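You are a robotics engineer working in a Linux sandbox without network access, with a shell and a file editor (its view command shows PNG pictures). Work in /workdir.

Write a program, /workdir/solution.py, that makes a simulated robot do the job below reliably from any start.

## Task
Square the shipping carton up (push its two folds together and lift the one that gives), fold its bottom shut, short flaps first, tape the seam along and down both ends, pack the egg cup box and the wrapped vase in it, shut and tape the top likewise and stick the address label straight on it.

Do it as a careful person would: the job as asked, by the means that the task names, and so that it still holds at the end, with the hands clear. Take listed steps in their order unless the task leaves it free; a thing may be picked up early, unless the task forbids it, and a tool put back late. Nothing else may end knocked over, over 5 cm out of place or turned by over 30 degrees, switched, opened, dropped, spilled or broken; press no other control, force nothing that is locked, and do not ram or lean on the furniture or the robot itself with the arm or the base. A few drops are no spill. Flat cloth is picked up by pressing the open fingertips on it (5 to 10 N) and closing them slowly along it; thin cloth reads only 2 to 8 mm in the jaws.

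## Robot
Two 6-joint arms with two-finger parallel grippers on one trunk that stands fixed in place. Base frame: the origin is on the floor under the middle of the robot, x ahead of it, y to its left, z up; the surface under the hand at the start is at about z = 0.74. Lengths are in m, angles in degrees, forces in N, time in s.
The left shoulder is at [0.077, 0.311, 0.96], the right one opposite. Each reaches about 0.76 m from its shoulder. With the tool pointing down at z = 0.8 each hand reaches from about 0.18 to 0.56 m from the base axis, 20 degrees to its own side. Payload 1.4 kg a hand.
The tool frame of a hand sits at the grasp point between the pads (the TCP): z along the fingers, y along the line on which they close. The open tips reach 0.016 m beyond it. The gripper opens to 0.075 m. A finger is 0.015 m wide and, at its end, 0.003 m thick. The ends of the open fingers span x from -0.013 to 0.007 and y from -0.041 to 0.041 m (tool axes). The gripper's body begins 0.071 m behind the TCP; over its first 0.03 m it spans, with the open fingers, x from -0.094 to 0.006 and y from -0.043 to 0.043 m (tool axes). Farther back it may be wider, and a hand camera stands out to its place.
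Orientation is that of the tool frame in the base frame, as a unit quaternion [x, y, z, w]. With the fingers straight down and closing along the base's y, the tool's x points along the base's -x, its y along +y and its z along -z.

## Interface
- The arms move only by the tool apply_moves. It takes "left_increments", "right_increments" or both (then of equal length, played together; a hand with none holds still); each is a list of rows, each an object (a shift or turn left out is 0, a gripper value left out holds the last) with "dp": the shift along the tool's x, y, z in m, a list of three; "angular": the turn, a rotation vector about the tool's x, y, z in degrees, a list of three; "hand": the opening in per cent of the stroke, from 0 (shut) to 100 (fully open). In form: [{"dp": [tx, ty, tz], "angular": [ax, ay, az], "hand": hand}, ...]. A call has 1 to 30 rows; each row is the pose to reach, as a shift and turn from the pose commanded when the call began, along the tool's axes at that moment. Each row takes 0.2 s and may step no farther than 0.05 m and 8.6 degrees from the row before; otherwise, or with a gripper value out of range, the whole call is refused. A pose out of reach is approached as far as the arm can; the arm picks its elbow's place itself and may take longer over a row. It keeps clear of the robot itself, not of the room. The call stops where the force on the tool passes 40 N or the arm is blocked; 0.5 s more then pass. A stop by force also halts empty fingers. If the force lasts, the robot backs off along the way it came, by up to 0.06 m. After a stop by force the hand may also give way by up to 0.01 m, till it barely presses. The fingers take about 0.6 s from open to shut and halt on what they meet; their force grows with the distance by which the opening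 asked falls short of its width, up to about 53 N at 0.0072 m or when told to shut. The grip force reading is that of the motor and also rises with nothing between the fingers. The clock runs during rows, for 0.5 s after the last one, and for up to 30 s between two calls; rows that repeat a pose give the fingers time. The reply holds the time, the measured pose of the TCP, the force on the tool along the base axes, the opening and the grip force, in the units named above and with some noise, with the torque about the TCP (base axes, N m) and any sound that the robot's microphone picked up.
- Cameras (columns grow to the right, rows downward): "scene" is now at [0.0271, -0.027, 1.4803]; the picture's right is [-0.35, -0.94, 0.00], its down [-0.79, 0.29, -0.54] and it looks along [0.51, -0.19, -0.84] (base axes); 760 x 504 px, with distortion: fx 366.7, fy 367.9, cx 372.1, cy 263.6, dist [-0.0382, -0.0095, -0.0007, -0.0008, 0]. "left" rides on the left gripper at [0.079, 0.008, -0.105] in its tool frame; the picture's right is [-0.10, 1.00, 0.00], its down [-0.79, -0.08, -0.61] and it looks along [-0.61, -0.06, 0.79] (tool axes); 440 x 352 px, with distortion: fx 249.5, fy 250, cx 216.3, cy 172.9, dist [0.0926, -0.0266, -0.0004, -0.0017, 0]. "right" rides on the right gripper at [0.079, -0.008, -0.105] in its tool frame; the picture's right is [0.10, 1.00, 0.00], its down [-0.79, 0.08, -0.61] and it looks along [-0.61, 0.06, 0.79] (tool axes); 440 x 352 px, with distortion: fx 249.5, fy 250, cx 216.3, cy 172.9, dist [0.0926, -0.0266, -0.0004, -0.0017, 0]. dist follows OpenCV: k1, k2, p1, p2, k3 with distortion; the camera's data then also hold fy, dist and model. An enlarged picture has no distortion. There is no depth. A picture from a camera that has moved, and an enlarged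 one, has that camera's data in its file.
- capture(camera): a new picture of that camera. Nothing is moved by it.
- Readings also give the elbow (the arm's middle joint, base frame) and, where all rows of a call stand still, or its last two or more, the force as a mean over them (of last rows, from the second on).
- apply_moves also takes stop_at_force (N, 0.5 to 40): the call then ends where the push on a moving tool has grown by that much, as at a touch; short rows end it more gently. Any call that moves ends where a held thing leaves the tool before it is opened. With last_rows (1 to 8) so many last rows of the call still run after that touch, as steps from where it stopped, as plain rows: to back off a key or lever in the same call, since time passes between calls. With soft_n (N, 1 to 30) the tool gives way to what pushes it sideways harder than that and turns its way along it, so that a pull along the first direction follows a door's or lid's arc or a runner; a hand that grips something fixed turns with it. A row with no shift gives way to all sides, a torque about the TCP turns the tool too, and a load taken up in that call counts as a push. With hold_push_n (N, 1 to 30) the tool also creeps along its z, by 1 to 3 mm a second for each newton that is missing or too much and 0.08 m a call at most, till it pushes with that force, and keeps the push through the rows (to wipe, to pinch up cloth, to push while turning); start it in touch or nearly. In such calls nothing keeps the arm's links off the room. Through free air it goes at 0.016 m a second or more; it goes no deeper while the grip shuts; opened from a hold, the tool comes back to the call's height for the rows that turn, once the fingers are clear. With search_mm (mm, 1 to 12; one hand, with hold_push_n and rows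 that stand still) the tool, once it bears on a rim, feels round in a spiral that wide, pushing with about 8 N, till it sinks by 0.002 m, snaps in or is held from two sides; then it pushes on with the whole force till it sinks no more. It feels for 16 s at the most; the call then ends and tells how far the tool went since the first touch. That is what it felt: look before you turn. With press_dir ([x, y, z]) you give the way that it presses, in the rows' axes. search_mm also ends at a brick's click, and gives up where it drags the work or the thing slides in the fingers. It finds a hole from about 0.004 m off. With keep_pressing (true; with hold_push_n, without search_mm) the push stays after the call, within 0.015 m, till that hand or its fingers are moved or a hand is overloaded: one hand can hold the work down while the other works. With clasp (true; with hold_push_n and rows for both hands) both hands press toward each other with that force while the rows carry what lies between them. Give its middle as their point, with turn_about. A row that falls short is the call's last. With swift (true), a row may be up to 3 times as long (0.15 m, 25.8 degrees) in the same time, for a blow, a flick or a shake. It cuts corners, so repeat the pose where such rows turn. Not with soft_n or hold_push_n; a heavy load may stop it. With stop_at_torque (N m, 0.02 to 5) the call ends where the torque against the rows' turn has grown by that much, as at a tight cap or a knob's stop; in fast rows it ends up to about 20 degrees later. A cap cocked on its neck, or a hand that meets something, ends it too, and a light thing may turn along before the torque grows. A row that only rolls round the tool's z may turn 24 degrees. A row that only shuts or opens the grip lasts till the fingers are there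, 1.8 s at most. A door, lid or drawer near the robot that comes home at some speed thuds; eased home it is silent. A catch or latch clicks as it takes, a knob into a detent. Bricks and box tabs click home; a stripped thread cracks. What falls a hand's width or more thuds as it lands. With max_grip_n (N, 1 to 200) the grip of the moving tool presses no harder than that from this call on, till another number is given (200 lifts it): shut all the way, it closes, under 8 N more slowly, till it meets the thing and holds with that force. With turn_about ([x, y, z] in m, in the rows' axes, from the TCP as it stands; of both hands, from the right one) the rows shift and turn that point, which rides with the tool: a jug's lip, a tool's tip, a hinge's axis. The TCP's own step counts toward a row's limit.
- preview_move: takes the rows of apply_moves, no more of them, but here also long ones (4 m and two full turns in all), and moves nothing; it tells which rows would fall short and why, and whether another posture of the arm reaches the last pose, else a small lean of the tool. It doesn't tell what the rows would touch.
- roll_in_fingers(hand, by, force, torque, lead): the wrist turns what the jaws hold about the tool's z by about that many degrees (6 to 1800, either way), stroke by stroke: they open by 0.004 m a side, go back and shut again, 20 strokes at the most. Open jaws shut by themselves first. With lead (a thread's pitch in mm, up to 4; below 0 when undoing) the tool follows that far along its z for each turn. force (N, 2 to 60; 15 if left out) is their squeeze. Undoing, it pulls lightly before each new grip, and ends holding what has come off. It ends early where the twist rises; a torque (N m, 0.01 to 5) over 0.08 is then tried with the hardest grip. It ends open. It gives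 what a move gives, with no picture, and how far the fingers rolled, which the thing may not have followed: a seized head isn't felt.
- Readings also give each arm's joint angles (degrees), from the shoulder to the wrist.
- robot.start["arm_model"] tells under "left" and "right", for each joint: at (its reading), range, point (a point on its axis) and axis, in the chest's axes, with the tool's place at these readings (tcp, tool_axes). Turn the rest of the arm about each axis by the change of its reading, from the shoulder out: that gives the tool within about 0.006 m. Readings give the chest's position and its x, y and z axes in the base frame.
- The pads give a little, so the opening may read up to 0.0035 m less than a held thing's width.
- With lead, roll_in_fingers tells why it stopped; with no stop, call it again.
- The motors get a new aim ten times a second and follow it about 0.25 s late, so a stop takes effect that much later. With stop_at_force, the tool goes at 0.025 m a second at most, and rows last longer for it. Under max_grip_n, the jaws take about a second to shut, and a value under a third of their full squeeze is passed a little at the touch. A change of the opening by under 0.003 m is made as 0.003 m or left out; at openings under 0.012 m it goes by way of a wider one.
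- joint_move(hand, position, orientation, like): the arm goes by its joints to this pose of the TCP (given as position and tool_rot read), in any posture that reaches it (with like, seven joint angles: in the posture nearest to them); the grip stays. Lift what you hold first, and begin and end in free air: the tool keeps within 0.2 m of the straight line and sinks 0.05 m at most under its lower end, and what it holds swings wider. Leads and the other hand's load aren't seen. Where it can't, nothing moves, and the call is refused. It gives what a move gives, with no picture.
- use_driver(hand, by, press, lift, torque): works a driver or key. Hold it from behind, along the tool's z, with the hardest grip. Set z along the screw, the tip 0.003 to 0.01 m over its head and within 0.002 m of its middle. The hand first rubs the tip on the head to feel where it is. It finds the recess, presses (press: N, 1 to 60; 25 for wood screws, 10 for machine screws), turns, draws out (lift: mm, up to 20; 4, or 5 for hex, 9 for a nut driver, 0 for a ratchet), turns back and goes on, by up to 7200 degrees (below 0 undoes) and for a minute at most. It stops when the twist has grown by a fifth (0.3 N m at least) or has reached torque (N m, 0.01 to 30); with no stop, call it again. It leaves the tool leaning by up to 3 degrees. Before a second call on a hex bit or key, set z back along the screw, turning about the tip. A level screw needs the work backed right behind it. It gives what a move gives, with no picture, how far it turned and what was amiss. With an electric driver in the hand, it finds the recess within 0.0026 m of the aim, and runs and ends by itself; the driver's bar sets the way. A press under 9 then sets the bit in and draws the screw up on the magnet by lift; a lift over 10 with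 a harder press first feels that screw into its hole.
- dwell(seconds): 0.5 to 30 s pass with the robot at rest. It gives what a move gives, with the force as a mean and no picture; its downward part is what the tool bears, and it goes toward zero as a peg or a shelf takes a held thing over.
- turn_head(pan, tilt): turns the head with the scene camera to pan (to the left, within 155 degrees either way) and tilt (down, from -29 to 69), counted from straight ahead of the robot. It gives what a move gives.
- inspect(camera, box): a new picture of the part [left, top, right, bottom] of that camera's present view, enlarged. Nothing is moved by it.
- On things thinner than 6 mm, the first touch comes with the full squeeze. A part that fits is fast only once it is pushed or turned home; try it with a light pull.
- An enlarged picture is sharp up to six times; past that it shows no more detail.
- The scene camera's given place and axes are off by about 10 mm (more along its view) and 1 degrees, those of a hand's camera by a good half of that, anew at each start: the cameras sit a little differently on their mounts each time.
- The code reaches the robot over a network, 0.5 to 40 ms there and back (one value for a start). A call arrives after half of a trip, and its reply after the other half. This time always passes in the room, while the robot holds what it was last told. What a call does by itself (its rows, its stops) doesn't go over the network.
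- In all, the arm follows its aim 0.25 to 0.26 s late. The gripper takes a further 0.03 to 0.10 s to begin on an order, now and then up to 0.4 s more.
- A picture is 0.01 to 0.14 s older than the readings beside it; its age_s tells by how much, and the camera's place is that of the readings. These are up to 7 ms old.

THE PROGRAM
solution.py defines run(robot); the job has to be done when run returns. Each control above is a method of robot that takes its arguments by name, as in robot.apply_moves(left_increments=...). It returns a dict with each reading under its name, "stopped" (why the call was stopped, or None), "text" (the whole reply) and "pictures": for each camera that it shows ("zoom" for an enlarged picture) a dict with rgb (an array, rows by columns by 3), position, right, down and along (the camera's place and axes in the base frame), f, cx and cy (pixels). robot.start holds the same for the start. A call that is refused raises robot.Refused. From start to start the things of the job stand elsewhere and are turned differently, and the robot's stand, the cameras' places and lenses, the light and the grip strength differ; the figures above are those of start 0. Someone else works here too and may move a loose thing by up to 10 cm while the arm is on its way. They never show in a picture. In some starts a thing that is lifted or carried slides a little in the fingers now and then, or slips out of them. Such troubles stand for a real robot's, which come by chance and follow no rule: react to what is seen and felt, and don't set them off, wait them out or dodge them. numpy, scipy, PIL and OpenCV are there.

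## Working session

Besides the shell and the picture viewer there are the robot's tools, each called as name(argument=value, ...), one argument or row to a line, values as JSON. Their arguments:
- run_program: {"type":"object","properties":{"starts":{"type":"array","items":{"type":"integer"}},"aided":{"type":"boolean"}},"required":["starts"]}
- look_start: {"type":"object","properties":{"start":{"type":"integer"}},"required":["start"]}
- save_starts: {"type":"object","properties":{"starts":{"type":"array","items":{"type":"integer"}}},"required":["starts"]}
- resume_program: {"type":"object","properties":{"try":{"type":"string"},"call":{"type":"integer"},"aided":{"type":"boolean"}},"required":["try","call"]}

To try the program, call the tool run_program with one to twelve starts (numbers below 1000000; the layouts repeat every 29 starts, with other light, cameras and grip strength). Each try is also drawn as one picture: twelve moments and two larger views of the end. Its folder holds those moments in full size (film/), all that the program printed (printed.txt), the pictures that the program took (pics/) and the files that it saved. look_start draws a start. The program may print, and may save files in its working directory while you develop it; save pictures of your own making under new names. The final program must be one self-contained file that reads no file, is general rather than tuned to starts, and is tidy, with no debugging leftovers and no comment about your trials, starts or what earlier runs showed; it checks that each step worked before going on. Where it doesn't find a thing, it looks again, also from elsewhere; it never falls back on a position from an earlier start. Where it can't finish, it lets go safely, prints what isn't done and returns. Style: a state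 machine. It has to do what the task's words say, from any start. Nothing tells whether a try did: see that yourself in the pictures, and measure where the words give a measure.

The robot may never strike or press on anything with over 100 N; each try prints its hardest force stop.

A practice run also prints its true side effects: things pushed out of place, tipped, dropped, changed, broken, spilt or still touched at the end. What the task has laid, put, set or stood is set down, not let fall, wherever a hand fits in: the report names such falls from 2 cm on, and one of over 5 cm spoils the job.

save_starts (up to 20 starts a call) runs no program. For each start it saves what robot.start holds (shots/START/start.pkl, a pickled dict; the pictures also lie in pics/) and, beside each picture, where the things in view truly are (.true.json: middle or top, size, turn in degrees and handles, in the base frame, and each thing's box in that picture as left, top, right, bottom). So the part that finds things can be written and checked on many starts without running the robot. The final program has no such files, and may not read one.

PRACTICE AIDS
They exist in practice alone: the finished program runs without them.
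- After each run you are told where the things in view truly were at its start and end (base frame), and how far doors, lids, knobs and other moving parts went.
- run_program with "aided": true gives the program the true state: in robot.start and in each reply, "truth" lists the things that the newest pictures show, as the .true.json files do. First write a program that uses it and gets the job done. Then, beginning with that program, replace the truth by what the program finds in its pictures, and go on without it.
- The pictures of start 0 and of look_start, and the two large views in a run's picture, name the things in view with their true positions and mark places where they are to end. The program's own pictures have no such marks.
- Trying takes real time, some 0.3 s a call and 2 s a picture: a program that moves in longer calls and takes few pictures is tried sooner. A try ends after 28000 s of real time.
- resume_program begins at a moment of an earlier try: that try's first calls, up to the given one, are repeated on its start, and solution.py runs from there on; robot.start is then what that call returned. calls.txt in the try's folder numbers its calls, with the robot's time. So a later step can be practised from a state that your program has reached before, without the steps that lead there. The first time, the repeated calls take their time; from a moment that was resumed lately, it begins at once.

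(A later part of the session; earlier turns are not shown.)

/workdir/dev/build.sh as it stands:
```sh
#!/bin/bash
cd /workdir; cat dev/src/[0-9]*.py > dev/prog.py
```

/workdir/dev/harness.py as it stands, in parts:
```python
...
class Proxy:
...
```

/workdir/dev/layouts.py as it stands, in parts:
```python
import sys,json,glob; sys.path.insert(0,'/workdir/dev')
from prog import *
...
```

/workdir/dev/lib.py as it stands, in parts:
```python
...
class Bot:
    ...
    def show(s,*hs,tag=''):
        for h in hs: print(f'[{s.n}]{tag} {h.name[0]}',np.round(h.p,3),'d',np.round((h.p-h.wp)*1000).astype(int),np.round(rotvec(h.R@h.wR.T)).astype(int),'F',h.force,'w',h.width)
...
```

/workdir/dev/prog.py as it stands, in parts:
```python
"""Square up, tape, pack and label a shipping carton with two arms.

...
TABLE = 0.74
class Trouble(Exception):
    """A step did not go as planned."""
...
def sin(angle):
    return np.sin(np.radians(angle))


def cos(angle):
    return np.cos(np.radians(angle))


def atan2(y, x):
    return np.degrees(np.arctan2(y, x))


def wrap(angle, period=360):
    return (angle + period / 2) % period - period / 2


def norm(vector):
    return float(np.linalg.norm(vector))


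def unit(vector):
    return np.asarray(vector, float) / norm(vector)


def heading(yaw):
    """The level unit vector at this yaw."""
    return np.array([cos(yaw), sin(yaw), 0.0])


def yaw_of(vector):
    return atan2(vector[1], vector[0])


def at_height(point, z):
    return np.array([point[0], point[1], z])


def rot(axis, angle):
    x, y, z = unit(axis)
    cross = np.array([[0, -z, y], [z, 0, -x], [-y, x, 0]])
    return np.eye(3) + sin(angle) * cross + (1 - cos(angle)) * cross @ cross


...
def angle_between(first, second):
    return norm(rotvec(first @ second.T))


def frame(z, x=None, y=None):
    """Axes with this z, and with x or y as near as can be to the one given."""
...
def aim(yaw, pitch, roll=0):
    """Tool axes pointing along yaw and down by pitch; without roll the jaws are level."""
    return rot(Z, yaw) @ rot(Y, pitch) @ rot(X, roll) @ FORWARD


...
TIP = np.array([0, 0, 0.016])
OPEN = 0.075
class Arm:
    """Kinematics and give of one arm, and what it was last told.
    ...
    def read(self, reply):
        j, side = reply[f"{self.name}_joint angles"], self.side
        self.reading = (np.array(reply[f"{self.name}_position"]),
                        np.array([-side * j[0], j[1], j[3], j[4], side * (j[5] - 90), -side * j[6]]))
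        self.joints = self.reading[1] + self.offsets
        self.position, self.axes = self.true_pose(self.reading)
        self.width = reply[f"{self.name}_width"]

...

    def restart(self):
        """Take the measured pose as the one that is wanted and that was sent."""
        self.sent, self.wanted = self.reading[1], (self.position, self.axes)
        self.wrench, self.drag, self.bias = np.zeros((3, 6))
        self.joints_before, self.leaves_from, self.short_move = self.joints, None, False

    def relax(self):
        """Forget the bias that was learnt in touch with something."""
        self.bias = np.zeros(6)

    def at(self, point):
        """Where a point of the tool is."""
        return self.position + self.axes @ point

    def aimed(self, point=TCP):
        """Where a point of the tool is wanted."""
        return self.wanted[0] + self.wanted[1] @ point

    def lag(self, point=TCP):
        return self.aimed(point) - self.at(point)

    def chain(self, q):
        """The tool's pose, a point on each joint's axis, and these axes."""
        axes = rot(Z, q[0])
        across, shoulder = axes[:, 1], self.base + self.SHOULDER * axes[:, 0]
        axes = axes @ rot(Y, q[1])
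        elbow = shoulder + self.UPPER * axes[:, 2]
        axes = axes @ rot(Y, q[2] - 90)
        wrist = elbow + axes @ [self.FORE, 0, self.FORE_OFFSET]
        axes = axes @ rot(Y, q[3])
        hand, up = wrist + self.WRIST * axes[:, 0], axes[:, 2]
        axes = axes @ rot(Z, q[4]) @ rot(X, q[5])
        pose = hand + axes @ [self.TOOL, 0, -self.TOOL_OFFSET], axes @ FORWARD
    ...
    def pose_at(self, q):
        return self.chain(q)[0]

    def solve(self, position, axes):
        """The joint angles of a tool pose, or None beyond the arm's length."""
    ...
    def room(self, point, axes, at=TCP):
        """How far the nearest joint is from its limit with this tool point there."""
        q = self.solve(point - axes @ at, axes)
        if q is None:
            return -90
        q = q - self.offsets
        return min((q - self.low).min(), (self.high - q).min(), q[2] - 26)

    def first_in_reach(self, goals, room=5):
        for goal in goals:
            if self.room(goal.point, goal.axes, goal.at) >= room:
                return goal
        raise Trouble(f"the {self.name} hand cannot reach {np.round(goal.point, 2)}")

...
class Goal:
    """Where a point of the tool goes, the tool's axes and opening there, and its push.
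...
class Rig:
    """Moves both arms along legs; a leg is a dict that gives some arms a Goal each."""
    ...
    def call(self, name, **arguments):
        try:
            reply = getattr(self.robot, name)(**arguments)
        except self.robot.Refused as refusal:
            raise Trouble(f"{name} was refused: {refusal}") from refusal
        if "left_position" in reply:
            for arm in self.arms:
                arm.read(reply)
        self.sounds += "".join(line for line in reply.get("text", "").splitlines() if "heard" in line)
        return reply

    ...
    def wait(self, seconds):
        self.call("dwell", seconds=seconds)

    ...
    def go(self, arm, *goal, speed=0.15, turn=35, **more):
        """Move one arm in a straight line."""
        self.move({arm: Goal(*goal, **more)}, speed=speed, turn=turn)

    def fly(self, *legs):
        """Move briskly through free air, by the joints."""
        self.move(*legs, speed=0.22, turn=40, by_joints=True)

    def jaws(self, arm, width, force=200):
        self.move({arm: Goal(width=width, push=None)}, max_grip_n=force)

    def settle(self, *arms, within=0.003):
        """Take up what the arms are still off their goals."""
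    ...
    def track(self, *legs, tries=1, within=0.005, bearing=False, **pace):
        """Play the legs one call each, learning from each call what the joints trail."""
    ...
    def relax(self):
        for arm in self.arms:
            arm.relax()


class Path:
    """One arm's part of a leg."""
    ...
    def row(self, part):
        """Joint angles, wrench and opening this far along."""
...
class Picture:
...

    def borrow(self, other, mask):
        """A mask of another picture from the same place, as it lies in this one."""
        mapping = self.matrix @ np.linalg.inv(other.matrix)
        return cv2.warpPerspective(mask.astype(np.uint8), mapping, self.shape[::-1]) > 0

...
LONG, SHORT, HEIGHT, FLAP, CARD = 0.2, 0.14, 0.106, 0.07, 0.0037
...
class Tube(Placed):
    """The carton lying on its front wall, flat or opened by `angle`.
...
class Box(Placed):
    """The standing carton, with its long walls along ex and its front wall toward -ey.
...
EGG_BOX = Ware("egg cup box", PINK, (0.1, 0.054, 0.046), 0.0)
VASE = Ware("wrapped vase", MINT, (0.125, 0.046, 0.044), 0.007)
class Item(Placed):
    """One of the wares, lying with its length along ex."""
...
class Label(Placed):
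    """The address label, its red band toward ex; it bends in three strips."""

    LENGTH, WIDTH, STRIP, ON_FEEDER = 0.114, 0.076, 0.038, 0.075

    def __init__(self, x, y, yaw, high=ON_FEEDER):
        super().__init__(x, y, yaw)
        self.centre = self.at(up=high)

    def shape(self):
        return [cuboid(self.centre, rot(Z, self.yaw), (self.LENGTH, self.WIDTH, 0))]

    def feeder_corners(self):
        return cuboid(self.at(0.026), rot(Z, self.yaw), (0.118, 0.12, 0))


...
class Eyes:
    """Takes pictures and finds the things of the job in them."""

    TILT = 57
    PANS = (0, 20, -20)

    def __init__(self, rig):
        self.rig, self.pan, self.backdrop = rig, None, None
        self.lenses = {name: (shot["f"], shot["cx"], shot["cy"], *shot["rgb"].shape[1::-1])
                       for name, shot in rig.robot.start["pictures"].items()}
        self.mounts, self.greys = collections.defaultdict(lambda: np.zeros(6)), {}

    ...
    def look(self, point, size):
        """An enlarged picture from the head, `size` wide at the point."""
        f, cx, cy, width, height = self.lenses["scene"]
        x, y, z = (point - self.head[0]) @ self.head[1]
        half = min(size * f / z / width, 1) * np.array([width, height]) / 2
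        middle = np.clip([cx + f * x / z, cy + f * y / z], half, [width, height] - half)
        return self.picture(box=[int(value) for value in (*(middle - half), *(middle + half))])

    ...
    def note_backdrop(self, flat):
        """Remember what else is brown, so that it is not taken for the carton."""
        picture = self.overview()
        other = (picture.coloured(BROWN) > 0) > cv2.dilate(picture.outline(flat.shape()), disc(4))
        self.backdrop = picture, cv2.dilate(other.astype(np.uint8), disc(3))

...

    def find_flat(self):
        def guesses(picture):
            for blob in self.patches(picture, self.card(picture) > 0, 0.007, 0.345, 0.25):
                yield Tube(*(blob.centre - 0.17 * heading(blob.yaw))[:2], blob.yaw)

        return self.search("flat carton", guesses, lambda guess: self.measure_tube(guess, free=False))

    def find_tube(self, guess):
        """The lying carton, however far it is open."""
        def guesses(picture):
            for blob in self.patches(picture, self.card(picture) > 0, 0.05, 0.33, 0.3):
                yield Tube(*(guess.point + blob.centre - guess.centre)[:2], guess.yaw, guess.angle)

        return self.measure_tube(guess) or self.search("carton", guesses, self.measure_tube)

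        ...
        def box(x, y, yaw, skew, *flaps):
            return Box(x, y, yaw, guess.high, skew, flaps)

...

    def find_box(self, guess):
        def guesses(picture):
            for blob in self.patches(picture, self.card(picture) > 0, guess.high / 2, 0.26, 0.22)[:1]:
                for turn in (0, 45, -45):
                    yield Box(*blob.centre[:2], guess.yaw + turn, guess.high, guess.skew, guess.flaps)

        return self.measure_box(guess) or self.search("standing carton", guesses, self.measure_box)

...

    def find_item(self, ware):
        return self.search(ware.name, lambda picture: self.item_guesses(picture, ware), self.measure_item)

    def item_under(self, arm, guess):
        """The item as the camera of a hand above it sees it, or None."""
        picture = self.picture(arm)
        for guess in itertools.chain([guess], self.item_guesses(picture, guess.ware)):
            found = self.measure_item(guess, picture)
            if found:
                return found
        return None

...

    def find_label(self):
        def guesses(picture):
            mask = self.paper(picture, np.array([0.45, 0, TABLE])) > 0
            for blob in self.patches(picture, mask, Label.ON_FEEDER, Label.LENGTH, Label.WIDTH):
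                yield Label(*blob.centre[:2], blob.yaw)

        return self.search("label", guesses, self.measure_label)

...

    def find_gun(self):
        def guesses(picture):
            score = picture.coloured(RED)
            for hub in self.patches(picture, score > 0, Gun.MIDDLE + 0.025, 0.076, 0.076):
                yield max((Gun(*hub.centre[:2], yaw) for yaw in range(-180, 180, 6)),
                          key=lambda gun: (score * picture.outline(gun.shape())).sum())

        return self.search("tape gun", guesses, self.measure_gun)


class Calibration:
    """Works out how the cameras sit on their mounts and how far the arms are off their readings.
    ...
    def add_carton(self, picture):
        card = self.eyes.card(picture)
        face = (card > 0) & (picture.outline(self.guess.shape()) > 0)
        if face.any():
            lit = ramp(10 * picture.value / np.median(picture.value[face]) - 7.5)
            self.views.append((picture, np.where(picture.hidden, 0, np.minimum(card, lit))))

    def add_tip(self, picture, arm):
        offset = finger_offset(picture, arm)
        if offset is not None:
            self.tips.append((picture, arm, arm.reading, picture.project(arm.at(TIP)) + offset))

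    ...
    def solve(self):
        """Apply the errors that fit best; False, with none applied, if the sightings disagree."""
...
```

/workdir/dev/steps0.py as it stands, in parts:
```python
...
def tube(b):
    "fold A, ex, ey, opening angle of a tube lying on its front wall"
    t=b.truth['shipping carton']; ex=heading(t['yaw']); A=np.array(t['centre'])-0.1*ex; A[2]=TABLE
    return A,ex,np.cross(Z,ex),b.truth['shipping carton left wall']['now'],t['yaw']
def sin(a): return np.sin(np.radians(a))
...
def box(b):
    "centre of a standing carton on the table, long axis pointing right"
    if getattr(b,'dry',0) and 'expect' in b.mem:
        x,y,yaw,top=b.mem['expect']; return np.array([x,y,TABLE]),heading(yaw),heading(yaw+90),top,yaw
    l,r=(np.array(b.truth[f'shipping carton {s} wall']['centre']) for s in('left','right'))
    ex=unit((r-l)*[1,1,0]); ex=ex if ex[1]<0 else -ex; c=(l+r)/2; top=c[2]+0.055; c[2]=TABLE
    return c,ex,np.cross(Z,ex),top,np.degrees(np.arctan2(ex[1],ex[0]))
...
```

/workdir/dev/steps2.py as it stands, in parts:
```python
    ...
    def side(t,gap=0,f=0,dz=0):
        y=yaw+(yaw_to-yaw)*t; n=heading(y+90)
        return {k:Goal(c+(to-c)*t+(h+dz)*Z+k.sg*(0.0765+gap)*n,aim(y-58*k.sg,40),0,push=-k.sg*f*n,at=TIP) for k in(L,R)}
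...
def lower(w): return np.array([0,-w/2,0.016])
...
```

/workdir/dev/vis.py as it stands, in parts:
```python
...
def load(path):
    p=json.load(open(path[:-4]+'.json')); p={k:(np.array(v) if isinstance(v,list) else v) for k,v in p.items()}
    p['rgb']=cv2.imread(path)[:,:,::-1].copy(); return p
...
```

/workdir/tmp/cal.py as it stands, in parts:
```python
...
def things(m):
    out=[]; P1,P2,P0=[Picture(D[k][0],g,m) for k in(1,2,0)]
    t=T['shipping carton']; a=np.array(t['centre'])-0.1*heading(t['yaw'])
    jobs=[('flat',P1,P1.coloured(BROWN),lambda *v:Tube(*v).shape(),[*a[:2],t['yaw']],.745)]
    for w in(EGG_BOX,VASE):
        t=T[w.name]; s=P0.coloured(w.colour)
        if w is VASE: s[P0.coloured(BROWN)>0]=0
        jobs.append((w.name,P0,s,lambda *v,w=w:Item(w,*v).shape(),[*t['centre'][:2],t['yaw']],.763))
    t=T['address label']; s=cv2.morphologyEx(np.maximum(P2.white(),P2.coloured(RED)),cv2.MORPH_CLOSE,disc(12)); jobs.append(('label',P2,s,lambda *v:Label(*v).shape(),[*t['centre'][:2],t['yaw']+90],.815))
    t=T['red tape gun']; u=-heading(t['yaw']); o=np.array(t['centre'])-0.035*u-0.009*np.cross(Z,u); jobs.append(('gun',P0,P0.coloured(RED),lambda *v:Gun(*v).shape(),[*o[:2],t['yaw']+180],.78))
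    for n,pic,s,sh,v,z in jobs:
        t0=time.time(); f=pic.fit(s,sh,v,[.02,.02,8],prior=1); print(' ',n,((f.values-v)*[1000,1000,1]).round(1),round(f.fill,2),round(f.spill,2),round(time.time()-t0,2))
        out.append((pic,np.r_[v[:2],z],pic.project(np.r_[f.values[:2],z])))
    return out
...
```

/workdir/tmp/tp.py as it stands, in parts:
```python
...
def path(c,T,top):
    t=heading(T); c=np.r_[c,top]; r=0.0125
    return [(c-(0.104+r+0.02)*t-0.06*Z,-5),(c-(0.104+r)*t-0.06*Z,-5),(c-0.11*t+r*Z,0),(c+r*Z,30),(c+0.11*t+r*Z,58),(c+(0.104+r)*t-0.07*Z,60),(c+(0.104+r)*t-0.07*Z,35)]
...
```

```bash
cd /workdir; python3 - <<'EOF'
p='/workdir/dev/src/30_rig.py'; s=open(p).read()
s=s.replace('''    def relax(self):
        for arm in self.arms:
            arm.relax()
''','''    def relax(self):
        for arm in self.arms:
            arm.relax()

    def rest(self, *arms):
        """Bring these hands (or both) up beside the work."""
        self.relax()
        self.fly({arm: Goal([0.33, 0.36 * arm.side, 1.0], aim(-10 * arm.side, 55))
                  for arm in arms or self.arms})

    def aside(self, *arms):
        """Swing these hands (or both) out of the head's view."""
        self.fly({arm: Goal([0.21, 0.56 * arm.side, 1.0], aim(60 * arm.side, 55))
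                  for arm in arms or self.arms})

    def withdraw(self, *arms):
        """Stop pushing, back these hands off from wherever they are and rest them."""
        for arm in arms:
            arm.stay()
        for back, up in ((0.0, 0.0), (0.03, 0.01), (0.02, 0.08), (0.02, 0.08)):
            for arm in arms:
                point = arm.aimed() - back * arm.wanted[1][:, 2] + up * Z
                if point[2] < 1.08 and arm.room(point, arm.wanted[1]) > 0:
                    self.go(arm, point, speed=0.08)
        self.rest(*arms)
''')
open(p,'w').write(s)
p='/workdir/dev/src/20_arm.py'; s=open(p).read()
s=s.replace('''    def restart(self):
        """Take the measured pose as the one that is wanted and that was sent."""
        self.sent, self.wanted = self.reading[1], (self.position, self.axes)
        self.wrench, self.drag, self.bias = np.zeros((3, 6))
        self.joints_before, self.leaves_from, self.short_move = self.joints, None, False
''','''    def stay(self):
        """Want the pose that the tool has, and no push."""
        self.wanted = self.pose_at(self.joints)
        self.wrench, self.drag, self.bias = np.zeros((3, 6))
        self.joints_before, self.leaves_from, self.short_move = self.joints, None, False

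    def restart(self):
        """At the start and after a stop, the robot holds the pose that it measures."""
        self.sent = self.reading[1]
        self.stay()
''')
open(p,'w').write(s)
p='/workdir/dev/src/40_vision.py'; s=open(p).read()
s=s.replace('''    def borrow(self, other, mask):
        """A mask of another picture from the same place, as it lies in this one."""
        mapping = self.matrix @ np.linalg.inv(other.matrix)''','''    def borrow(self, matrix, mask):
        """A mask from another picture taken at the same place, as it lies in this one."""
        mapping = self.matrix @ np.linalg.inv(matrix)''')
open(p,'w').write(s)
p='/workdir/dev/src/48_eyes.py'; s=open(p).read()
s=s.replace("self.backdrop = picture, cv2.dilate","self.backdrop = picture.matrix, cv2.dilate")
open(p,'w').write(s)
EOF
cat > dev/src/50_wares.py <<'EOF'
# ------------------------------------------------------------------------- skills: calibrating

def calibrate(rig, eyes, flat):
    """Show the flat carton to each camera and the fingertips to the head; True if all agrees."""
    sightings = Calibration(eyes, flat)
    sightings.add_carton(eyes.look(flat.centre, 0.65))
    for arm in rig.arms:
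        for turn in (25, -35):
            yaw = yaw_of(flat.centre - arm.base) + turn * arm.side
            views = [Goal(at_height(flat.centre - back * heading(yaw), 0.99),
                          aim(yaw, atan2(0.35, back + 0.08) + 24), 0)
                     for back in (0.2, 0.26, 0.14, 0.32, 0.08, 0.38, 0.02)]
            rig.fly({arm: arm.first_in_reach(views)})
            picture = eyes.picture(arm)
            sightings.add_carton(picture)
            sightings.add_tip(picture, arm)
        rig.rest(arm)
    for spots in ([(0.45, 0.13, 0.97), (0.45, -0.11, 0.97)], [(0.36, 0.14, 0.86), (0.34, -0.07, 0.87)],
                  [(0.57, 0.14, 0.86), (0.56, -0.06, 0.87)], [(0.42, 0.48, 0.86), (0.52, -0.3, 0.95)]):
        rig.fly({arm: Goal(spot, aim(yaw_of(spot - arm.base) - 45 * arm.side, 20, 90 * arm.side), at=TIP)
                 for arm, spot in zip(rig.arms, spots)})
        for arm in rig.arms:
            sightings.add_tip(eyes.look(arm.at(TIP), 0.2), arm)
    agreed = sightings.solve()
    rig.wait(0.5)
    for arm in rig.arms:
        arm.stay()
    rig.rest()
    return agreed


# ------------------------------------------------------------------------------ skills: the wares

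class Grasp:
    """A grip across a ware: `along` from its middle, leaning back along it and tilted across it."""

    def __init__(self, ware, lean, tilt, along):
        self.ware, self.lean, self.tilt, self.along = ware, lean, tilt, along
        self.loose = ware.size[1] + 0.014

    def goal(self, centre, yaw, up=0.0, width=None, tilt=None, down=0):
        """The hand's goal for the ware at this place; the lower fingertip keeps off the table."""
        tilt = self.tilt if tilt is None else tilt
        lowest = 0.005 + ((width or self.loose) / 2 + 0.003) * abs(sin(tilt)) + 0.007 * sin(self.lean)
        up += max(-0.008, lowest - self.ware.size[2] / 2)
        return Goal(centre + self.along * heading(yaw) + up * Z,
                    rot(heading(yaw), tilt) @ aim(yaw, 90 - self.lean), width, -down * Z, TIP)


def plan_grasp(arm, item):
    """The most upright grasp of the item that the arm reaches, and the yaw of the hand."""
    choices = itertools.product(range(0, 46, 5), range(-44, 45, 4), (0, -0.02, 0.02))
    for choice in sorted(choices, key=lambda choice: choice[0] + 3 * abs(choice[1]) + 700 * abs(choice[2])):
        grasp = Grasp(item.ware, *choice)
        for yaw in sorted((item.yaw, item.yaw + 180), key=lambda yaw: abs(wrap(yaw))):
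            goals = grasp.goal(item.centre, yaw), hover(grasp.goal(item.centre, yaw))
            if all(arm.room(goal.point, goal.axes, TIP) >= 4 for goal in goals):
                return grasp, yaw
    raise Trouble(f"the {item.ware.name} is out of reach")


def hover(goal):
    return Goal(goal.point + 0.06 * Z - 0.05 * goal.axes[:, 2], goal.axes, OPEN, at=TIP)


def pick_up(rig, eyes, item, plan=plan_grasp):
    """Take the item with the left hand, checking from above it that it still lies there."""
    arm = rig.left
    rig.relax()
    for _ in range(4):
        grasp, yaw = plan(arm, item)
        rig.fly({arm: hover(grasp.goal(item.centre, yaw))})
        rig.settle(arm)
        seen = eyes.item_under(arm, item)
        if not seen:
            raise Trouble(f"the {item.ware.name} is no longer there")
        moved, item = norm(seen.point - item.point) > 0.015 or abs(wrap(seen.yaw - yaw, 180)) > 8, seen
        if not moved:
            break
    else:
        raise Trouble(f"the {item.ware.name} keeps moving")
    yaw += wrap(item.yaw - yaw, 180)
    above = grasp.goal(item.centre, yaw, width=OPEN)
    above.point = above.point - 0.045 * above.axes[:, 2]
    rig.move({arm: above}, speed=0.1)
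    rig.settle(arm)
    rig.track({arm: grasp.goal(item.centre, yaw, width=OPEN)}, speed=0.05)
    if norm(arm.lag()) > 0.015:
        raise Trouble(f"the fingers landed on the {item.ware.name}")
    rig.track({arm: grasp.goal(item.centre, yaw, width=grasp.loose)})
    rig.jaws(arm, 0, force=20)
    check_held(arm, item.ware)
    arm.weight = 1
    rig.go(arm, arm.aimed() + 0.07 * Z - 0.04 * arm.wanted[1][:, 2], speed=0.1)
    check_held(arm, item.ware)
    return grasp


def check_held(arm, ware):
    if not ware.size[2] - 0.008 < arm.width < OPEN - 0.004:
        raise Trouble(f"the {ware.name} is not in the hand")


def set_down(rig, grasp, place):
    """Lay the held ware on the table as `place` lies."""
    arm = rig.left

    def over(up, **more):
        return {arm: grasp.goal(place.centre, place.yaw, up, tilt=grasp.tilt / 2, **more)}

    rig.fly(over(0.09))
    check_held(arm, grasp.ware)
    rig.track(over(0.025), speed=0.1)
    arm.weight = 0
    rig.track(over(0, down=1), speed=0.04)
    rig.jaws(arm, OPEN)
    rig.move({arm: hover(over(0)[arm])}, speed=0.1)


def packing_grasp(arm, item):
    """The grasp that fits into the carton with the ware."""
    return Grasp(item.ware, 15, 0, 0.015), item.yaw - 180 * round((item.yaw - 30) / 180)


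def lay_in(rig, grasp, box, side):
    """Lay the held ware on the carton's floor, along the long wall on this side."""
    arm, (_, width, high) = rig.left, grasp.ware.size
    rig.fly({arm: Goal([0.38, 0.38, 0.98], aim(box.yaw, 90 - grasp.lean))})
    axes = rot(box.ex, 11 * side) @ aim(box.yaw, 90 - grasp.lean)

    def over(up, down=0):
        across = side * (0.056 - width / 2 - 0.11 * max(up - 0.04, 0))
        return {arm: Goal(box.at(0.021, across, 0.02 + high / 2 + up), axes, push=-down * Z)}

    rig.fly(over(0.195))
    rig.settle(arm)
    check_held(arm, grasp.ware)
    rig.track(over(0.14), over(0.08), speed=0.08)
    rig.settle(arm)
    rig.track(over(0.025), speed=0.04)
    arm.weight = 0
    rig.move(over(0, down=3), speed=0.03)
    if arm.lag()[2] < -0.03:
        arm.weight = 1
        raise Trouble(f"the {grasp.ware.name} does not go down into the carton")
    rig.jaws(arm, arm.width + 0.012)
    rig.move(over(0.06), speed=0.06)
    rig.move(over(0.195), speed=0.1)
    rig.rest(arm)


EOF
cat > dev/src/55_square.py <<'EOF'
# ---------------------------------------------------------------------------- skills: squaring up

def drag_flat(rig, flat, to, turn):
    """Press two fingertips on the flat carton, slide its middle to `to` and turn it by `turn`."""
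    def spot(arm, part):
        return flat.centre + part * (to - flat.centre) + 0.085 * arm.side * heading(90 + turn * (part - 0.5))

    def tips(part, up=0.0, press=0, pull=0.0):
        return {arm: Goal(spot(arm, part) + (0.011 + up) * Z, aim(yaw_of(spot(arm, 0.5) - arm.base), 62), 0,
                          press * (pull * unit(spot(arm, part + 0.1) - spot(arm, part)) - Z), TIP)
                for arm in rig.arms}

    rig.fly(tips(0, 0.06))
    rig.move(tips(0, 0.02))
    rig.settle(*rig.arms)
    rig.move(tips(0), tips(0, 0, 7), speed=0.04)
    strokes = int(np.ceil(max(norm(to - flat.centre) / 0.04, abs(turn) / 15)))
    rig.track(*[tips(part, 0, 7, 0.35) for part in np.linspace(0, 1, strokes + 1)[1:]],
              tips(1, 0, 7, 0.2), speed=0.06, bearing=True)
    rig.relax()
    rig.move(tips(1), tips(1, 0.06), speed=0.08)
    rig.rest()


def upper_fold(low_fold, tube, angle):
    """Where the fold that gives is at this opening, given the one that stays on the table."""
    return low_fold + (LONG + 0.002 + 0.142 * cos(angle)) * tube.ex + (0.002 + 0.142 * sin(angle)) * Z


def diagonal(tube, angle, torque):
    """The push on the upper fold, toward the lower one, that opens the tube with this torque."""
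    way = -unit(upper_fold(0, tube, angle))
    return way * torque / (SHORT * norm(np.cross(cos(angle) * tube.ex + sin(angle) * Z, way)))


def pop_open(rig, flat, pitch):
    """Push the two folds together, lift the one that gives, and bend the tube past square."""
    left, right = rig.arms
    edge, face = np.array([0, 0.003, 0.016]), np.array([0, 0.005, 0.008])

    def stop(point, pitch=pitch, push=(0, 0, 0)):
        return Goal(point, frame(cos(pitch) * flat.ex - sin(pitch) * Z, x=-flat.ey), 0, push, edge)

    def pusher(point, lean, angle=0, push=(0, 0, 0)):
        return Goal(point, rot(flat.ey, lean) @ aim(flat.yaw + 90, 78 - angle / 5), 0, push, face)

    def squeeze(angle, lean, push):
        backing = -0.85 * push * (1, 1, 0) - 8 * Z
        return {left: stop(low - 0.002 * flat.ex, np.interp(angle, (50, 95), (pitch, 33)), backing),
                right: pusher(upper_fold(low, flat, angle), lean, angle, push)}

    def pressing(angle, lean, force):
        return squeeze(angle, lean, -force * unit(upper_fold(0, flat, angle)))

    low, high = flat.at(-0.014), flat.at(LONG + SHORT + 0.016, 0, 0.009)
    rig.fly({left: stop(low - 0.015 * flat.ex + 0.06 * Z), right: pusher(high + 0.01 * flat.ex + 0.06 * Z, 14)})
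    rig.move({left: stop(low + 0.015 * Z), right: pusher(high + 0.015 * Z, 14)})
    rig.settle(left, right)
    rig.move({left: stop(low), right: pusher(high, 14)}, {left: stop(low, push=-8 * Z)}, speed=0.03)
    floor = left.at(edge)[2] - TABLE
    rig.settle(right, within=0.0015)
    low = flat.at((left.at(edge) - flat.point) @ flat.ex)
    rig.track({right: pusher(upper_fold(low, flat, 3), 14)}, speed=0.03)
    rig.move(pressing(3, 14, 5))
    rig.move(pressing(16, 14, 6), speed=0.04)
    if right.at(face)[2] < TABLE + 0.025:
        raise Trouble("the fold does not lift")
    rig.move(*[pressing(16, lean, 21) for lean in (14, 7, 0, -6)], turn=8)
    rig.move(pressing(20, 0, 14), pressing(32, 4, 11), pressing(45, 8, 9), speed=0.04)
    opened = norm(right.at(face) - left.at(edge)) < LONG + SHORT - 0.018
    if opened:
        rig.track(*[squeeze(angle, 8, diagonal(flat, angle, 0.4)) for angle in range(55, 110, 10)],
                  speed=0.08, bearing=True)
        rig.relax()
        rig.move(*[squeeze(angle, 8, diagonal(flat, angle, torque))
                   for angle, torque in ((90, 0.25), (75, 0.12), (60, 0))], speed=0.08)
    else:
        rig.move(pressing(20, 14, 6), pressing(4, 14, 4), pressing(4, 14, 0), speed=0.05)
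    rig.move({left: Goal(left.aimed() - 0.04 * flat.ex + 0.03 * Z),
              right: Goal(right.aimed() + 0.035 * flat.ex + 0.02 * Z)}, speed=0.06)
    rig.move({left: Goal(left.aimed() - 0.03 * flat.ex + 0.08 * Z), right: Goal(right.aimed() + 0.05 * Z)})
    rig.rest()
    return opened


def shove(rig, tube, to):
    """Push the lying tube along with the open fingers on its lower fold till it lies as `to` does."""
    arm = rig.left

    def fingers(place, along, up=0.018):
        return {arm: Goal(place.at(along, 0, up), aim(place.yaw, 60, 180 * 0 + 180), OPEN, at=TIP)}

    rig.fly(fingers(tube, -0.05, 0.1))
    rig.move(fingers(tube, -0.02))
    rig.settle(arm)
    rig.move(fingers(tube, 0.008), fingers(to, 0.008), speed=0.07)
    rig.settle(arm)
    rig.move(fingers(to, -0.05, 0.06))
    rig.rest(arm)


def set_square(rig, tube, hold):
    """Fold the tube over as far as it goes and hold it there, so that it springs back to square."""
    left, right = rig.arms
    edge, half, low = np.array([-0.003, 0.003, 0.016]), 0.022, tube.at(-0.012)

    def stop(back=0.0, up=0.0, down=0):
        return Goal(low - back * tube.ex + up * Z, rot(tube.ey, -58) @ aim(tube.yaw + 90, 62), 0, -down * Z, edge)

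    def fork(angle, effort=1.0, off=0.0):
        """The open fingers astride the upper fold."""
        inward = -cos(angle / 2) * tube.ex - sin(angle / 2) * Z
        steep = min(88, 42 + 1.5 * (angle - 100))
        way = -unit(upper_fold(0, tube, angle)) if angle < 100 else -cos(steep) * tube.ex - sin(steep) * Z
        torque = effort * min(0.45, 0.009 * max(angle - tube.angle, 0) + 0.05)
        push = way * torque / (SHORT * norm(np.cross(cos(angle) * tube.ex + sin(angle) * Z, way)))
        return Goal(upper_fold(low, tube, angle) + (half / np.tan(np.radians(angle / 2)) - off) * inward,
                    rot(tube.ey, 90 - angle / 2) @ aim(tube.yaw + 90, 78), 2 * half, push, TIP)

    before = fork(tube.angle, 0, 0.07)
    rig.fly({left: stop(0.03, 0.06), right: Goal(before.point + 0.05 * Z, before.axes, 2 * half, at=TIP)})
    rig.move({left: stop(0.003, 0.015), right: before})
    rig.settle(left, right)
    rig.move({left: stop()}, {left: stop(down=8)}, speed=0.03)
    rig.move({right: fork(tube.angle)}, speed=0.05)
    rig.move(*[{right: fork(angle)} for angle in np.linspace(tube.angle, 118, 6)[1:]], speed=0.08)
    rig.move({right: fork(126), left: stop(0.002, 0.004)}, {right: fork(132), left: stop(0.07, 0.01)},
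             {right: fork(137), left: stop(0.13, 0.03)}, speed=0.1)
    rig.go(right, push=-20 * Z - 1.5 * tube.ex, at=TIP)
    rig.wait(hold)
    rig.move(*[{right: fork(angle, effort)} for angle, effort in ((132, 0.6), (120, 0.3), (105, 0))],
             {right: fork(95, 0, 0.07)}, speed=0.08)
    rig.rest()


def stand_up(rig, tube, to):
    """Pinch the upper bottom flap and tip the tube onto its top flaps, to stand as `to` does."""
    arm = rig.right
    start = tube.at(LONG / 2 + SHORT * cos(tube.angle) + 0.018, -0.105)
    end = to.at(0.018, SHORT / 2 + 0.001)

    def tipped(angle, bend, up=0.0):
        turn = wrap(to.yaw - tube.yaw) * angle / 90
        point = start + (end - start) * angle / 90 + (0.269 * sin(32.1 + angle) + up) * Z
        return Goal(point, rot(-heading(tube.yaw + turn), angle + bend) @ aim(tube.yaw + turn + 140, 0, -90))

    pinch = tipped(0, 22, 0.006)
    rig.fly({arm: Goal(pinch.point - 0.06 * tube.ey + 0.06 * tube.ex + 0.058 * Z,
                       rot(-tube.ex, 12) @ pinch.axes, 0.045)})
    rig.go(arm, pinch.point - 0.045 * tube.ey + 0.03 * tube.ex + 0.013 * Z, rot(-tube.ex, 8) @ pinch.axes)
    rig.settle(arm)
    rig.move({arm: pinch}, speed=0.06)
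    rig.settle(arm)
    rig.jaws(arm, 0, force=25)
    check_pinched(arm)
    arm.weight = 0.6
    rig.move(*[{arm: tipped(angle, max(12, 22 - angle / 3))} for angle in (10, 20, 30, 45, 60, 75, 90)],
             speed=0.08, turn=25)
    arm.weight = 0
    rig.move({arm: tipped(90, 0, -0.003)}, speed=0.04)
    rig.jaws(arm, 0.038)
    rig.go(arm, arm.aimed() - 0.07 * arm.wanted[1][:, 2])
    rig.rest(arm)


def check_pinched(arm):
    if not 0.0008 < arm.width < 0.012:
        raise Trouble(f"the {arm.name} fingers missed the flap")


EOF
cat > dev/src/90_job.py <<'EOF'
# ----------------------------------------------------------------------------- the state machine

class State(enum.Enum):
    SURVEY = "find the things"
    CLEAR = "move the wares out of the way"
    OPEN_UP = "push the carton open"
    SQUARE = "square the carton"
    STAND_UP = "stand the carton up"
    DONE = "done"


class Job:
    """One method for each state: it looks, acts, checks the outcome and names the next state."""

    VISITS = 5
    PARKING = ((0.31, 0.58, 40), (0.42, 0.49, 40))

    def __init__(self, robot):
        self.rig = Rig(robot)
        self.eyes = Eyes(self.rig)
        self.state, self.visits = State.SURVEY, collections.Counter()
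        self.bottom_up = True
        self.parked = {}

    def step(self):
        self.visits[self.state, self.bottom_up] += 1
        try:
            self.state = getattr(self, self.state.name.lower())()
        except Trouble as trouble:
            print(f"Trouble while trying to {self.state.value}: {trouble}.")
            self.recover()

    def tries(self):
        return self.visits[self.state, self.bottom_up]

    def recover(self):
        self.rig.withdraw(*self.rig.arms)

    def survey(self):
        rig, eyes = self.rig, self.eyes
        rig.aside()
        if not calibrate(rig, eyes, eyes.find_flat()) and self.tries() < 2:
            return State.SURVEY
        rig.aside()
        self.tube = eyes.find_flat()
        eyes.note_backdrop(self.tube)
        self.label, self.gun_home = eyes.find_label(), eyes.find_gun()
        return State.CLEAR

    def clear(self):
        rig, eyes = self.rig, self.eyes
        rig.aside(rig.left)
        items = [eyes.find_item(ware) for ware in (EGG_BOX, VASE) if ware not in self.parked]
        item = min(items, key=lambda item: norm(item.point - rig.left.base))
        place = Item(item.ware, *self.PARKING[len(self.parked)])
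        set_down(rig, pick_up(rig, eyes, item), place)
        place = eyes.item_under(rig.left, place)
        if not place:
            raise Trouble(f"the {item.ware.name} is not where it was laid")
        self.parked[item.ware] = place
        return State.CLEAR if len(items) > 1 else State.OPEN_UP

    def open_up(self):
        rig, eyes = self.rig, self.eyes
        rig.rest()
        to = np.array([0.41, max(0.08, self.label.feeder_corners()[:, 1].max() + 0.237), TABLE])
        for _ in range(8):
            flat = eyes.find_flat()
            turn, far = wrap(-90 - flat.yaw), norm(to - flat.centre)
            if abs(turn) < 4 and far < 0.015:
                break
            drag_flat(rig, flat, to, 0 if far > 0.04 and abs(turn) > 25 else np.clip(turn, -45, 45))
        else:
            raise Trouble("the carton will not be drawn into place")
        if not pop_open(rig, flat, (50, 56, 44)[(self.tries() - 1) % 3]):
            return State.OPEN_UP
        self.tube = Tube(*flat.at(-0.014)[:2], flat.yaw, 55)
        return State.SQUARE

    def square(self):
        rig, eyes = self.rig, self.eyes
        self.tube = eyes.find_tube(self.tube)
        if self.tube.angle > 80:
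            return State.STAND_UP
        to = Tube(self.tube.point[0], 0.14, -90, self.tube.angle)
        if self.tube.point[1] > 0.16:
            shove(rig, self.tube, to)
            self.tube = eyes.find_tube(to)
        set_square(rig, self.tube, 25)
        self.tube = Tube(*self.tube.at(-0.012)[:2], self.tube.yaw, 88)
        return State.SQUARE

    def stand_up(self):
        self.box = Box(0.42, 0, -90, Box.ON_FLAPS, self.tube.angle - 90)
        stand_up(self.rig, self.tube, self.box)
        self.box = self.eyes.find_box(self.box)
        return State.DONE


def run(robot):
    job = Job(robot)
    while job.state is not State.DONE and job.tries() < Job.VISITS:
        job.step()
EOF
cat > dev/exp.py <<'EOF'
"dev driver: checkpoints, trace, snapshots"
import sys, time, glob, traceback, json
import prog
from prog import *
from harness import *
CFG=json.load(open('/workdir/dev/cfg.json'))
def short(T):
    o=[]; g=lambda n:T.get('shipping carton '+n)
    for n,t in sorted(T.items()):
        if 'now' in t and ('left wall' in n or 'flap' in n and abs(t['now'])>4): o.append(''.join(w[0] for w in n.split()[2:4])+'=%d'%t['now'])
    t=T.get('shipping carton')
    if t: o.append('front %s %d/%d'%(np.round(t['centre'],3).tolist(),t['yaw'],t['tilt']))
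    return ' '.join(o)
def true_box(T):
    l,r=(np.array(T[f'shipping carton {s} wall']['centre']) for s in('left','right')); return (l+r)/2,yaw_of(r-l)
def run(robot):
    px=Proxy(robot); job=None; tr=open('trace.txt','w',buffering=1); T=px.truth
    if robot.start.get('time_s',0)>0:
        key=(robot.start['time_s'],list(robot.start['left_position']))
        for f in sorted(glob.glob('/workdir/runs/*/ck*.state'),reverse=True):
            if f.endswith('_%.1f.state'%key[0]):
                k,n,t,j=pickle.load(open(f,'rb'))
                if np.allclose(k[1],key[1],atol=1e-3): job=j; px.n=n; T.update(t); job.rig.robot=px; print('resumed',f[14:]); break
        assert job
    else: job=Job(px)
    rig,eyes=job.rig,job.eyes
    def snap(name,P=None,size=0.6):
        if P is None: P=np.array([0.43,0.04,0.85])
        if eyes.pan is None: return
        old=px.last; Eyes.look(eyes,P,size); cv2.imwrite(f's{px.n:03d}_{name}.png',px.last['pictures']['zoom']['rgb'][:,:,::-1])
    move=Rig.move
    def traced(self,*legs,**k):
        fr=[f for f in traceback.extract_stack()[:-1] if f.filename.endswith('prog.py')]; fr=[f for f in fr if f.lineno>Path.row.__code__.co_firstlineno+20] or fr
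        try: move(self,*legs,**k)
        finally:
            f=fr[-1]; s=f'{px.n} {f.name}:{f.lineno}'
            for a in rig.arms:
                gs=[leg[a] for leg in legs if a in leg]
                if gs:
                    at=gs[-1].at; s+=f" | {a.name[0]} {np.round(a.at(at),3).tolist()} d{np.round(-a.lag(at)*1000).astype(int).tolist()} r{angle_between(a.axes,a.wanted[1]):.0f} F{np.round(px.last.get(a.name+'_ft_force',0)).astype(int).tolist()} w{a.width*1000:.1f}"
            s=s.replace(', ',',')
            if f.name in CFG['snap']:
                c=CFG['snap'][f.name]; a=[a for a in rig.arms if any(a in leg for leg in legs)][-1]
                snap(f'{f.name[:8]}{f.lineno}',a.position if c[0]=='hand' else np.array(c[0]),c[1]); s+=' :: '+short(T)+''.join(f" {n[:5]} {np.round(T[n]['centre'],3).tolist()} {T[n]['yaw']:.0f}/{T[n]['tilt']}" for n in c[2:] if n in T)
            print(s,file=tr)
    Rig.move=traced
    def watch(name,show):
        f=getattr(Eyes,name)
        def g(self,*a,**k):
            r=f(self,*a,**k)
            try: s=show(r) if r is not None else None
            except KeyError: s=''
            print(px.n,name,r is not None and hasattr(r,'point') and (np.round(r.point[:2],3).tolist(),round(r.yaw)),s,file=tr); return r
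        setattr(Eyes,name,g)
    def err(n,p,yaw,per=360): t=T[n]; return f"err {((p-t['centre'])[:2]*1000).round().tolist()} {wrap(yaw-t['yaw'],per):.1f}"
    for n in('find_flat','find_tube'): watch(n,lambda r:f'angle {r.angle:.0f} '+err('shipping carton',r.at(0.1),r.yaw)+' '+short(T))
    for n in('find_item','item_under'): watch(n,lambda r:r.ware.name+' '+err(r.ware.name,r.point,r.yaw,180))
    watch('find_label',lambda r:err('address label',r.point,r.yaw-90)); watch('find_gun',lambda r:err('red tape gun',r.at(0.035,0.009),r.yaw+180))
    watch('find_box',lambda r:f'skew {r.skew:.0f} flaps {np.round(r.flaps).tolist()} '+(f"err {((r.point-true_box(T)[0])[:2]*1000).round().tolist()} {wrap(r.yaw-true_box(T)[1],180):.1f} "+short(T) if T else ''))
    if hasattr(job,'on_resume'): pass
    t0=time.time(); line=''
    try:
      while job.state is not State.DONE and job.tries()<CFG.get('visits',Job.VISITS):
        name=job.state.name+('' if job.bottom_up else '2')
        if name==CFG.get('stop') and line: break
        if line or not px.n:
          if px.n:
            rig.wait(0.5); rig.robot=None
            pickle.dump(((px.last['time_s'],list(px.last['left_position'])),px.n,T,job),open(f"ck{px.n:03d}_{name}_{px.last['time_s']:.1f}.state",'wb')); rig.robot=px
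        print('==',name,px.n,file=tr); line+=f' {name}@{px.n}'
        job.step()
        if CFG.get('film'): snap(name,None,0.7)
    finally:
        print(line,'->',job.state.name,px.n,f'{time.time()-t0:.0f}s',short(T))
        if CFG.get('away',1): px.turn_head(pan=150,tilt=-20); px.capture(camera='scene')
EOF
sed -i 's/collections.defaultdict(lambda: np.zeros(6)), {}/{name: np.zeros(6) for name in self.lenses}, {}/' dev/src/48_eyes.py
sed -i 's/aim(place.yaw, 60, 180 \* 0 + 180)/aim(place.yaw, 60, 180)/' dev/src/55_square.py
echo '{"snap":{"pop_open":[[0.41,0.08,0.8],0.6]},"visits":3,"film":1}' > dev/cfg.json
cat > dev/drytest.py <<'EOF'
"run the skills against an ideal robot, print least joint room per source line"
import sys,traceback,collections; sys.path.insert(0,'/workdir/dev')
import prog
from prog import *
class Fake(Rig):
    def __init__(s):
        s.left,s.right=s.arms=Arm('left'),Arm('right'); s.sounds='snap'; s.rooms=collections.OrderedDict()
        for a in s.arms: a.joints=a.solve(np.array([0.33,0.36*a.side,1.0]),aim(-10*a.side,55)); a.reading=(None,a.joints); a.restart(); a.position,a.axes=a.wanted; a.width=0.004
    def call(s,*a,**k): return {}
    def heard(s,x): return True
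    def _send(s,commands,options):
        f=[f for f in traceback.extract_stack() if f.filename.endswith('prog.py') and f.lineno>Path.row.__code__.co_firstlineno+20]
        for a,rows in commands.items():
            for q,w in rows:
                m=np.r_[q-a.low,a.high-q,q[2]-26]
                if f:
                    k=(f[-1].name,f[-1].lineno,a.name[0]); s.rooms[k]=min(s.rooms.get(k,(99,0)),(round(m.min()),int(m.argmin())%6))
            a.sent=rows[-1][0]; a.position,a.axes=a.wanted; a.joints=a.solve(*a.wanted)
    def report(s,below=8):
        print('  ',[(k,v) for k,v in s.rooms.items() if v[0]<below]); s.rooms.clear()
def t(f,*a,width=0.004):
    r=Fake(); r.left.width=r.right.width=width
    try: f(r,*a)
    except Trouble as e: print('TROUBLE',e,[x.lineno for x in traceback.extract_tb(e.__traceback__)][1:3])
    print(f.__name__,end=''); r.report()
EOF
cat > tmp/d1.py <<'EOF'
import sys; sys.path.insert(0,'/workdir/dev')
from drytest import *
for y in(0.25,0.285):
  for p in(44,50,56): t(pop_open,Tube(0.42,y,-90),p)
t(shove,Tube(0.41,0.27,-90,55),Tube(0.41,0.14,-90,55))
for th in(45,55,70): t(set_square,Tube(0.42,0.15,-90,th),20)
t(stand_up,Tube(0.42,0.165,-90,88),Box(0.42,0,-90,0.179))
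for x,y in((0.29,0.03),(0.53,0.1),(0.46,-0.08)):
  for turn in(-45,0,45): t(drag_flat,Tube(x,y+0.17,-90),np.array([0.41,0.08,TABLE]),turn)
EOF
dev/build.sh; python3 tmp/d1.py
```

```text
pop_open   [(('pop_open', 1296, 'l'), (6, 3))]
pop_open   []
pop_open   []
pop_open   [(('pop_open', 1296, 'l'), (1, 3)), (('pop_open', 1297, 'l'), (2, 3))]
pop_open   [(('pop_open', 1296, 'l'), (3, 3)), (('pop_open', 1297, 'l'), (6, 3))]
pop_open   [(('pop_open', 1296, 'l'), (7, 3))]
shove   []
set_square   []
set_square   []
set_square   []
stand_up   [(('stand_up', 1363, 'r'), (2, 0)), (('stand_up', 1365, 'r'), (1, 0)), (('stand_up', 1367, 'r'), (3, 0)), (('stand_up', 1369, 'r'), (6, 0))]
drag_flat   []
drag_flat   []
drag_flat   []
drag_flat   []
drag_flat   []
drag_flat   []
drag_flat   []
drag_flat   []
drag_flat   []
```

```bash
cd /workdir; python3 - <<'EOF'
p='/workdir/dev/src/90_job.py'; s=open(p).read()
s=s.replace('''to = Tube(self.tube.point[0], 0.14, -90, self.tube.angle)
        if self.tube.point[1] > 0.16:''','''to = Tube(self.tube.point[0], max(0.125, self.feeder_edge + 0.29), -90, self.tube.angle)
        if self.tube.point[1] > to.point[1] + 0.03:''')
s=s.replace("self.label.feeder_corners()[:, 1].max() + 0.237","self.feeder_edge + 0.237")
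s=s.replace("        return State.CLEAR\n\n    def clear","        self.feeder_edge = self.label.feeder_corners()[:, 1].max()\n        return State.CLEAR\n\n    def clear")
open(p,'w').write(s)
p='/workdir/dev/src/55_square.py'; s=open(p).read()
s=s.replace("turn + 140","turn + 135")
open(p,'w').write(s)
EOF
dev/build.sh; python3 tmp/d1.py | grep stand
```

```text
stand_up   [(('stand_up', 1363, 'r'), (1, 0)), (('stand_up', 1365, 'r'), (1, 0)), (('stand_up', 1367, 'r'), (1, 0)), (('stand_up', 1369, 'r'), (4, 0))]
```

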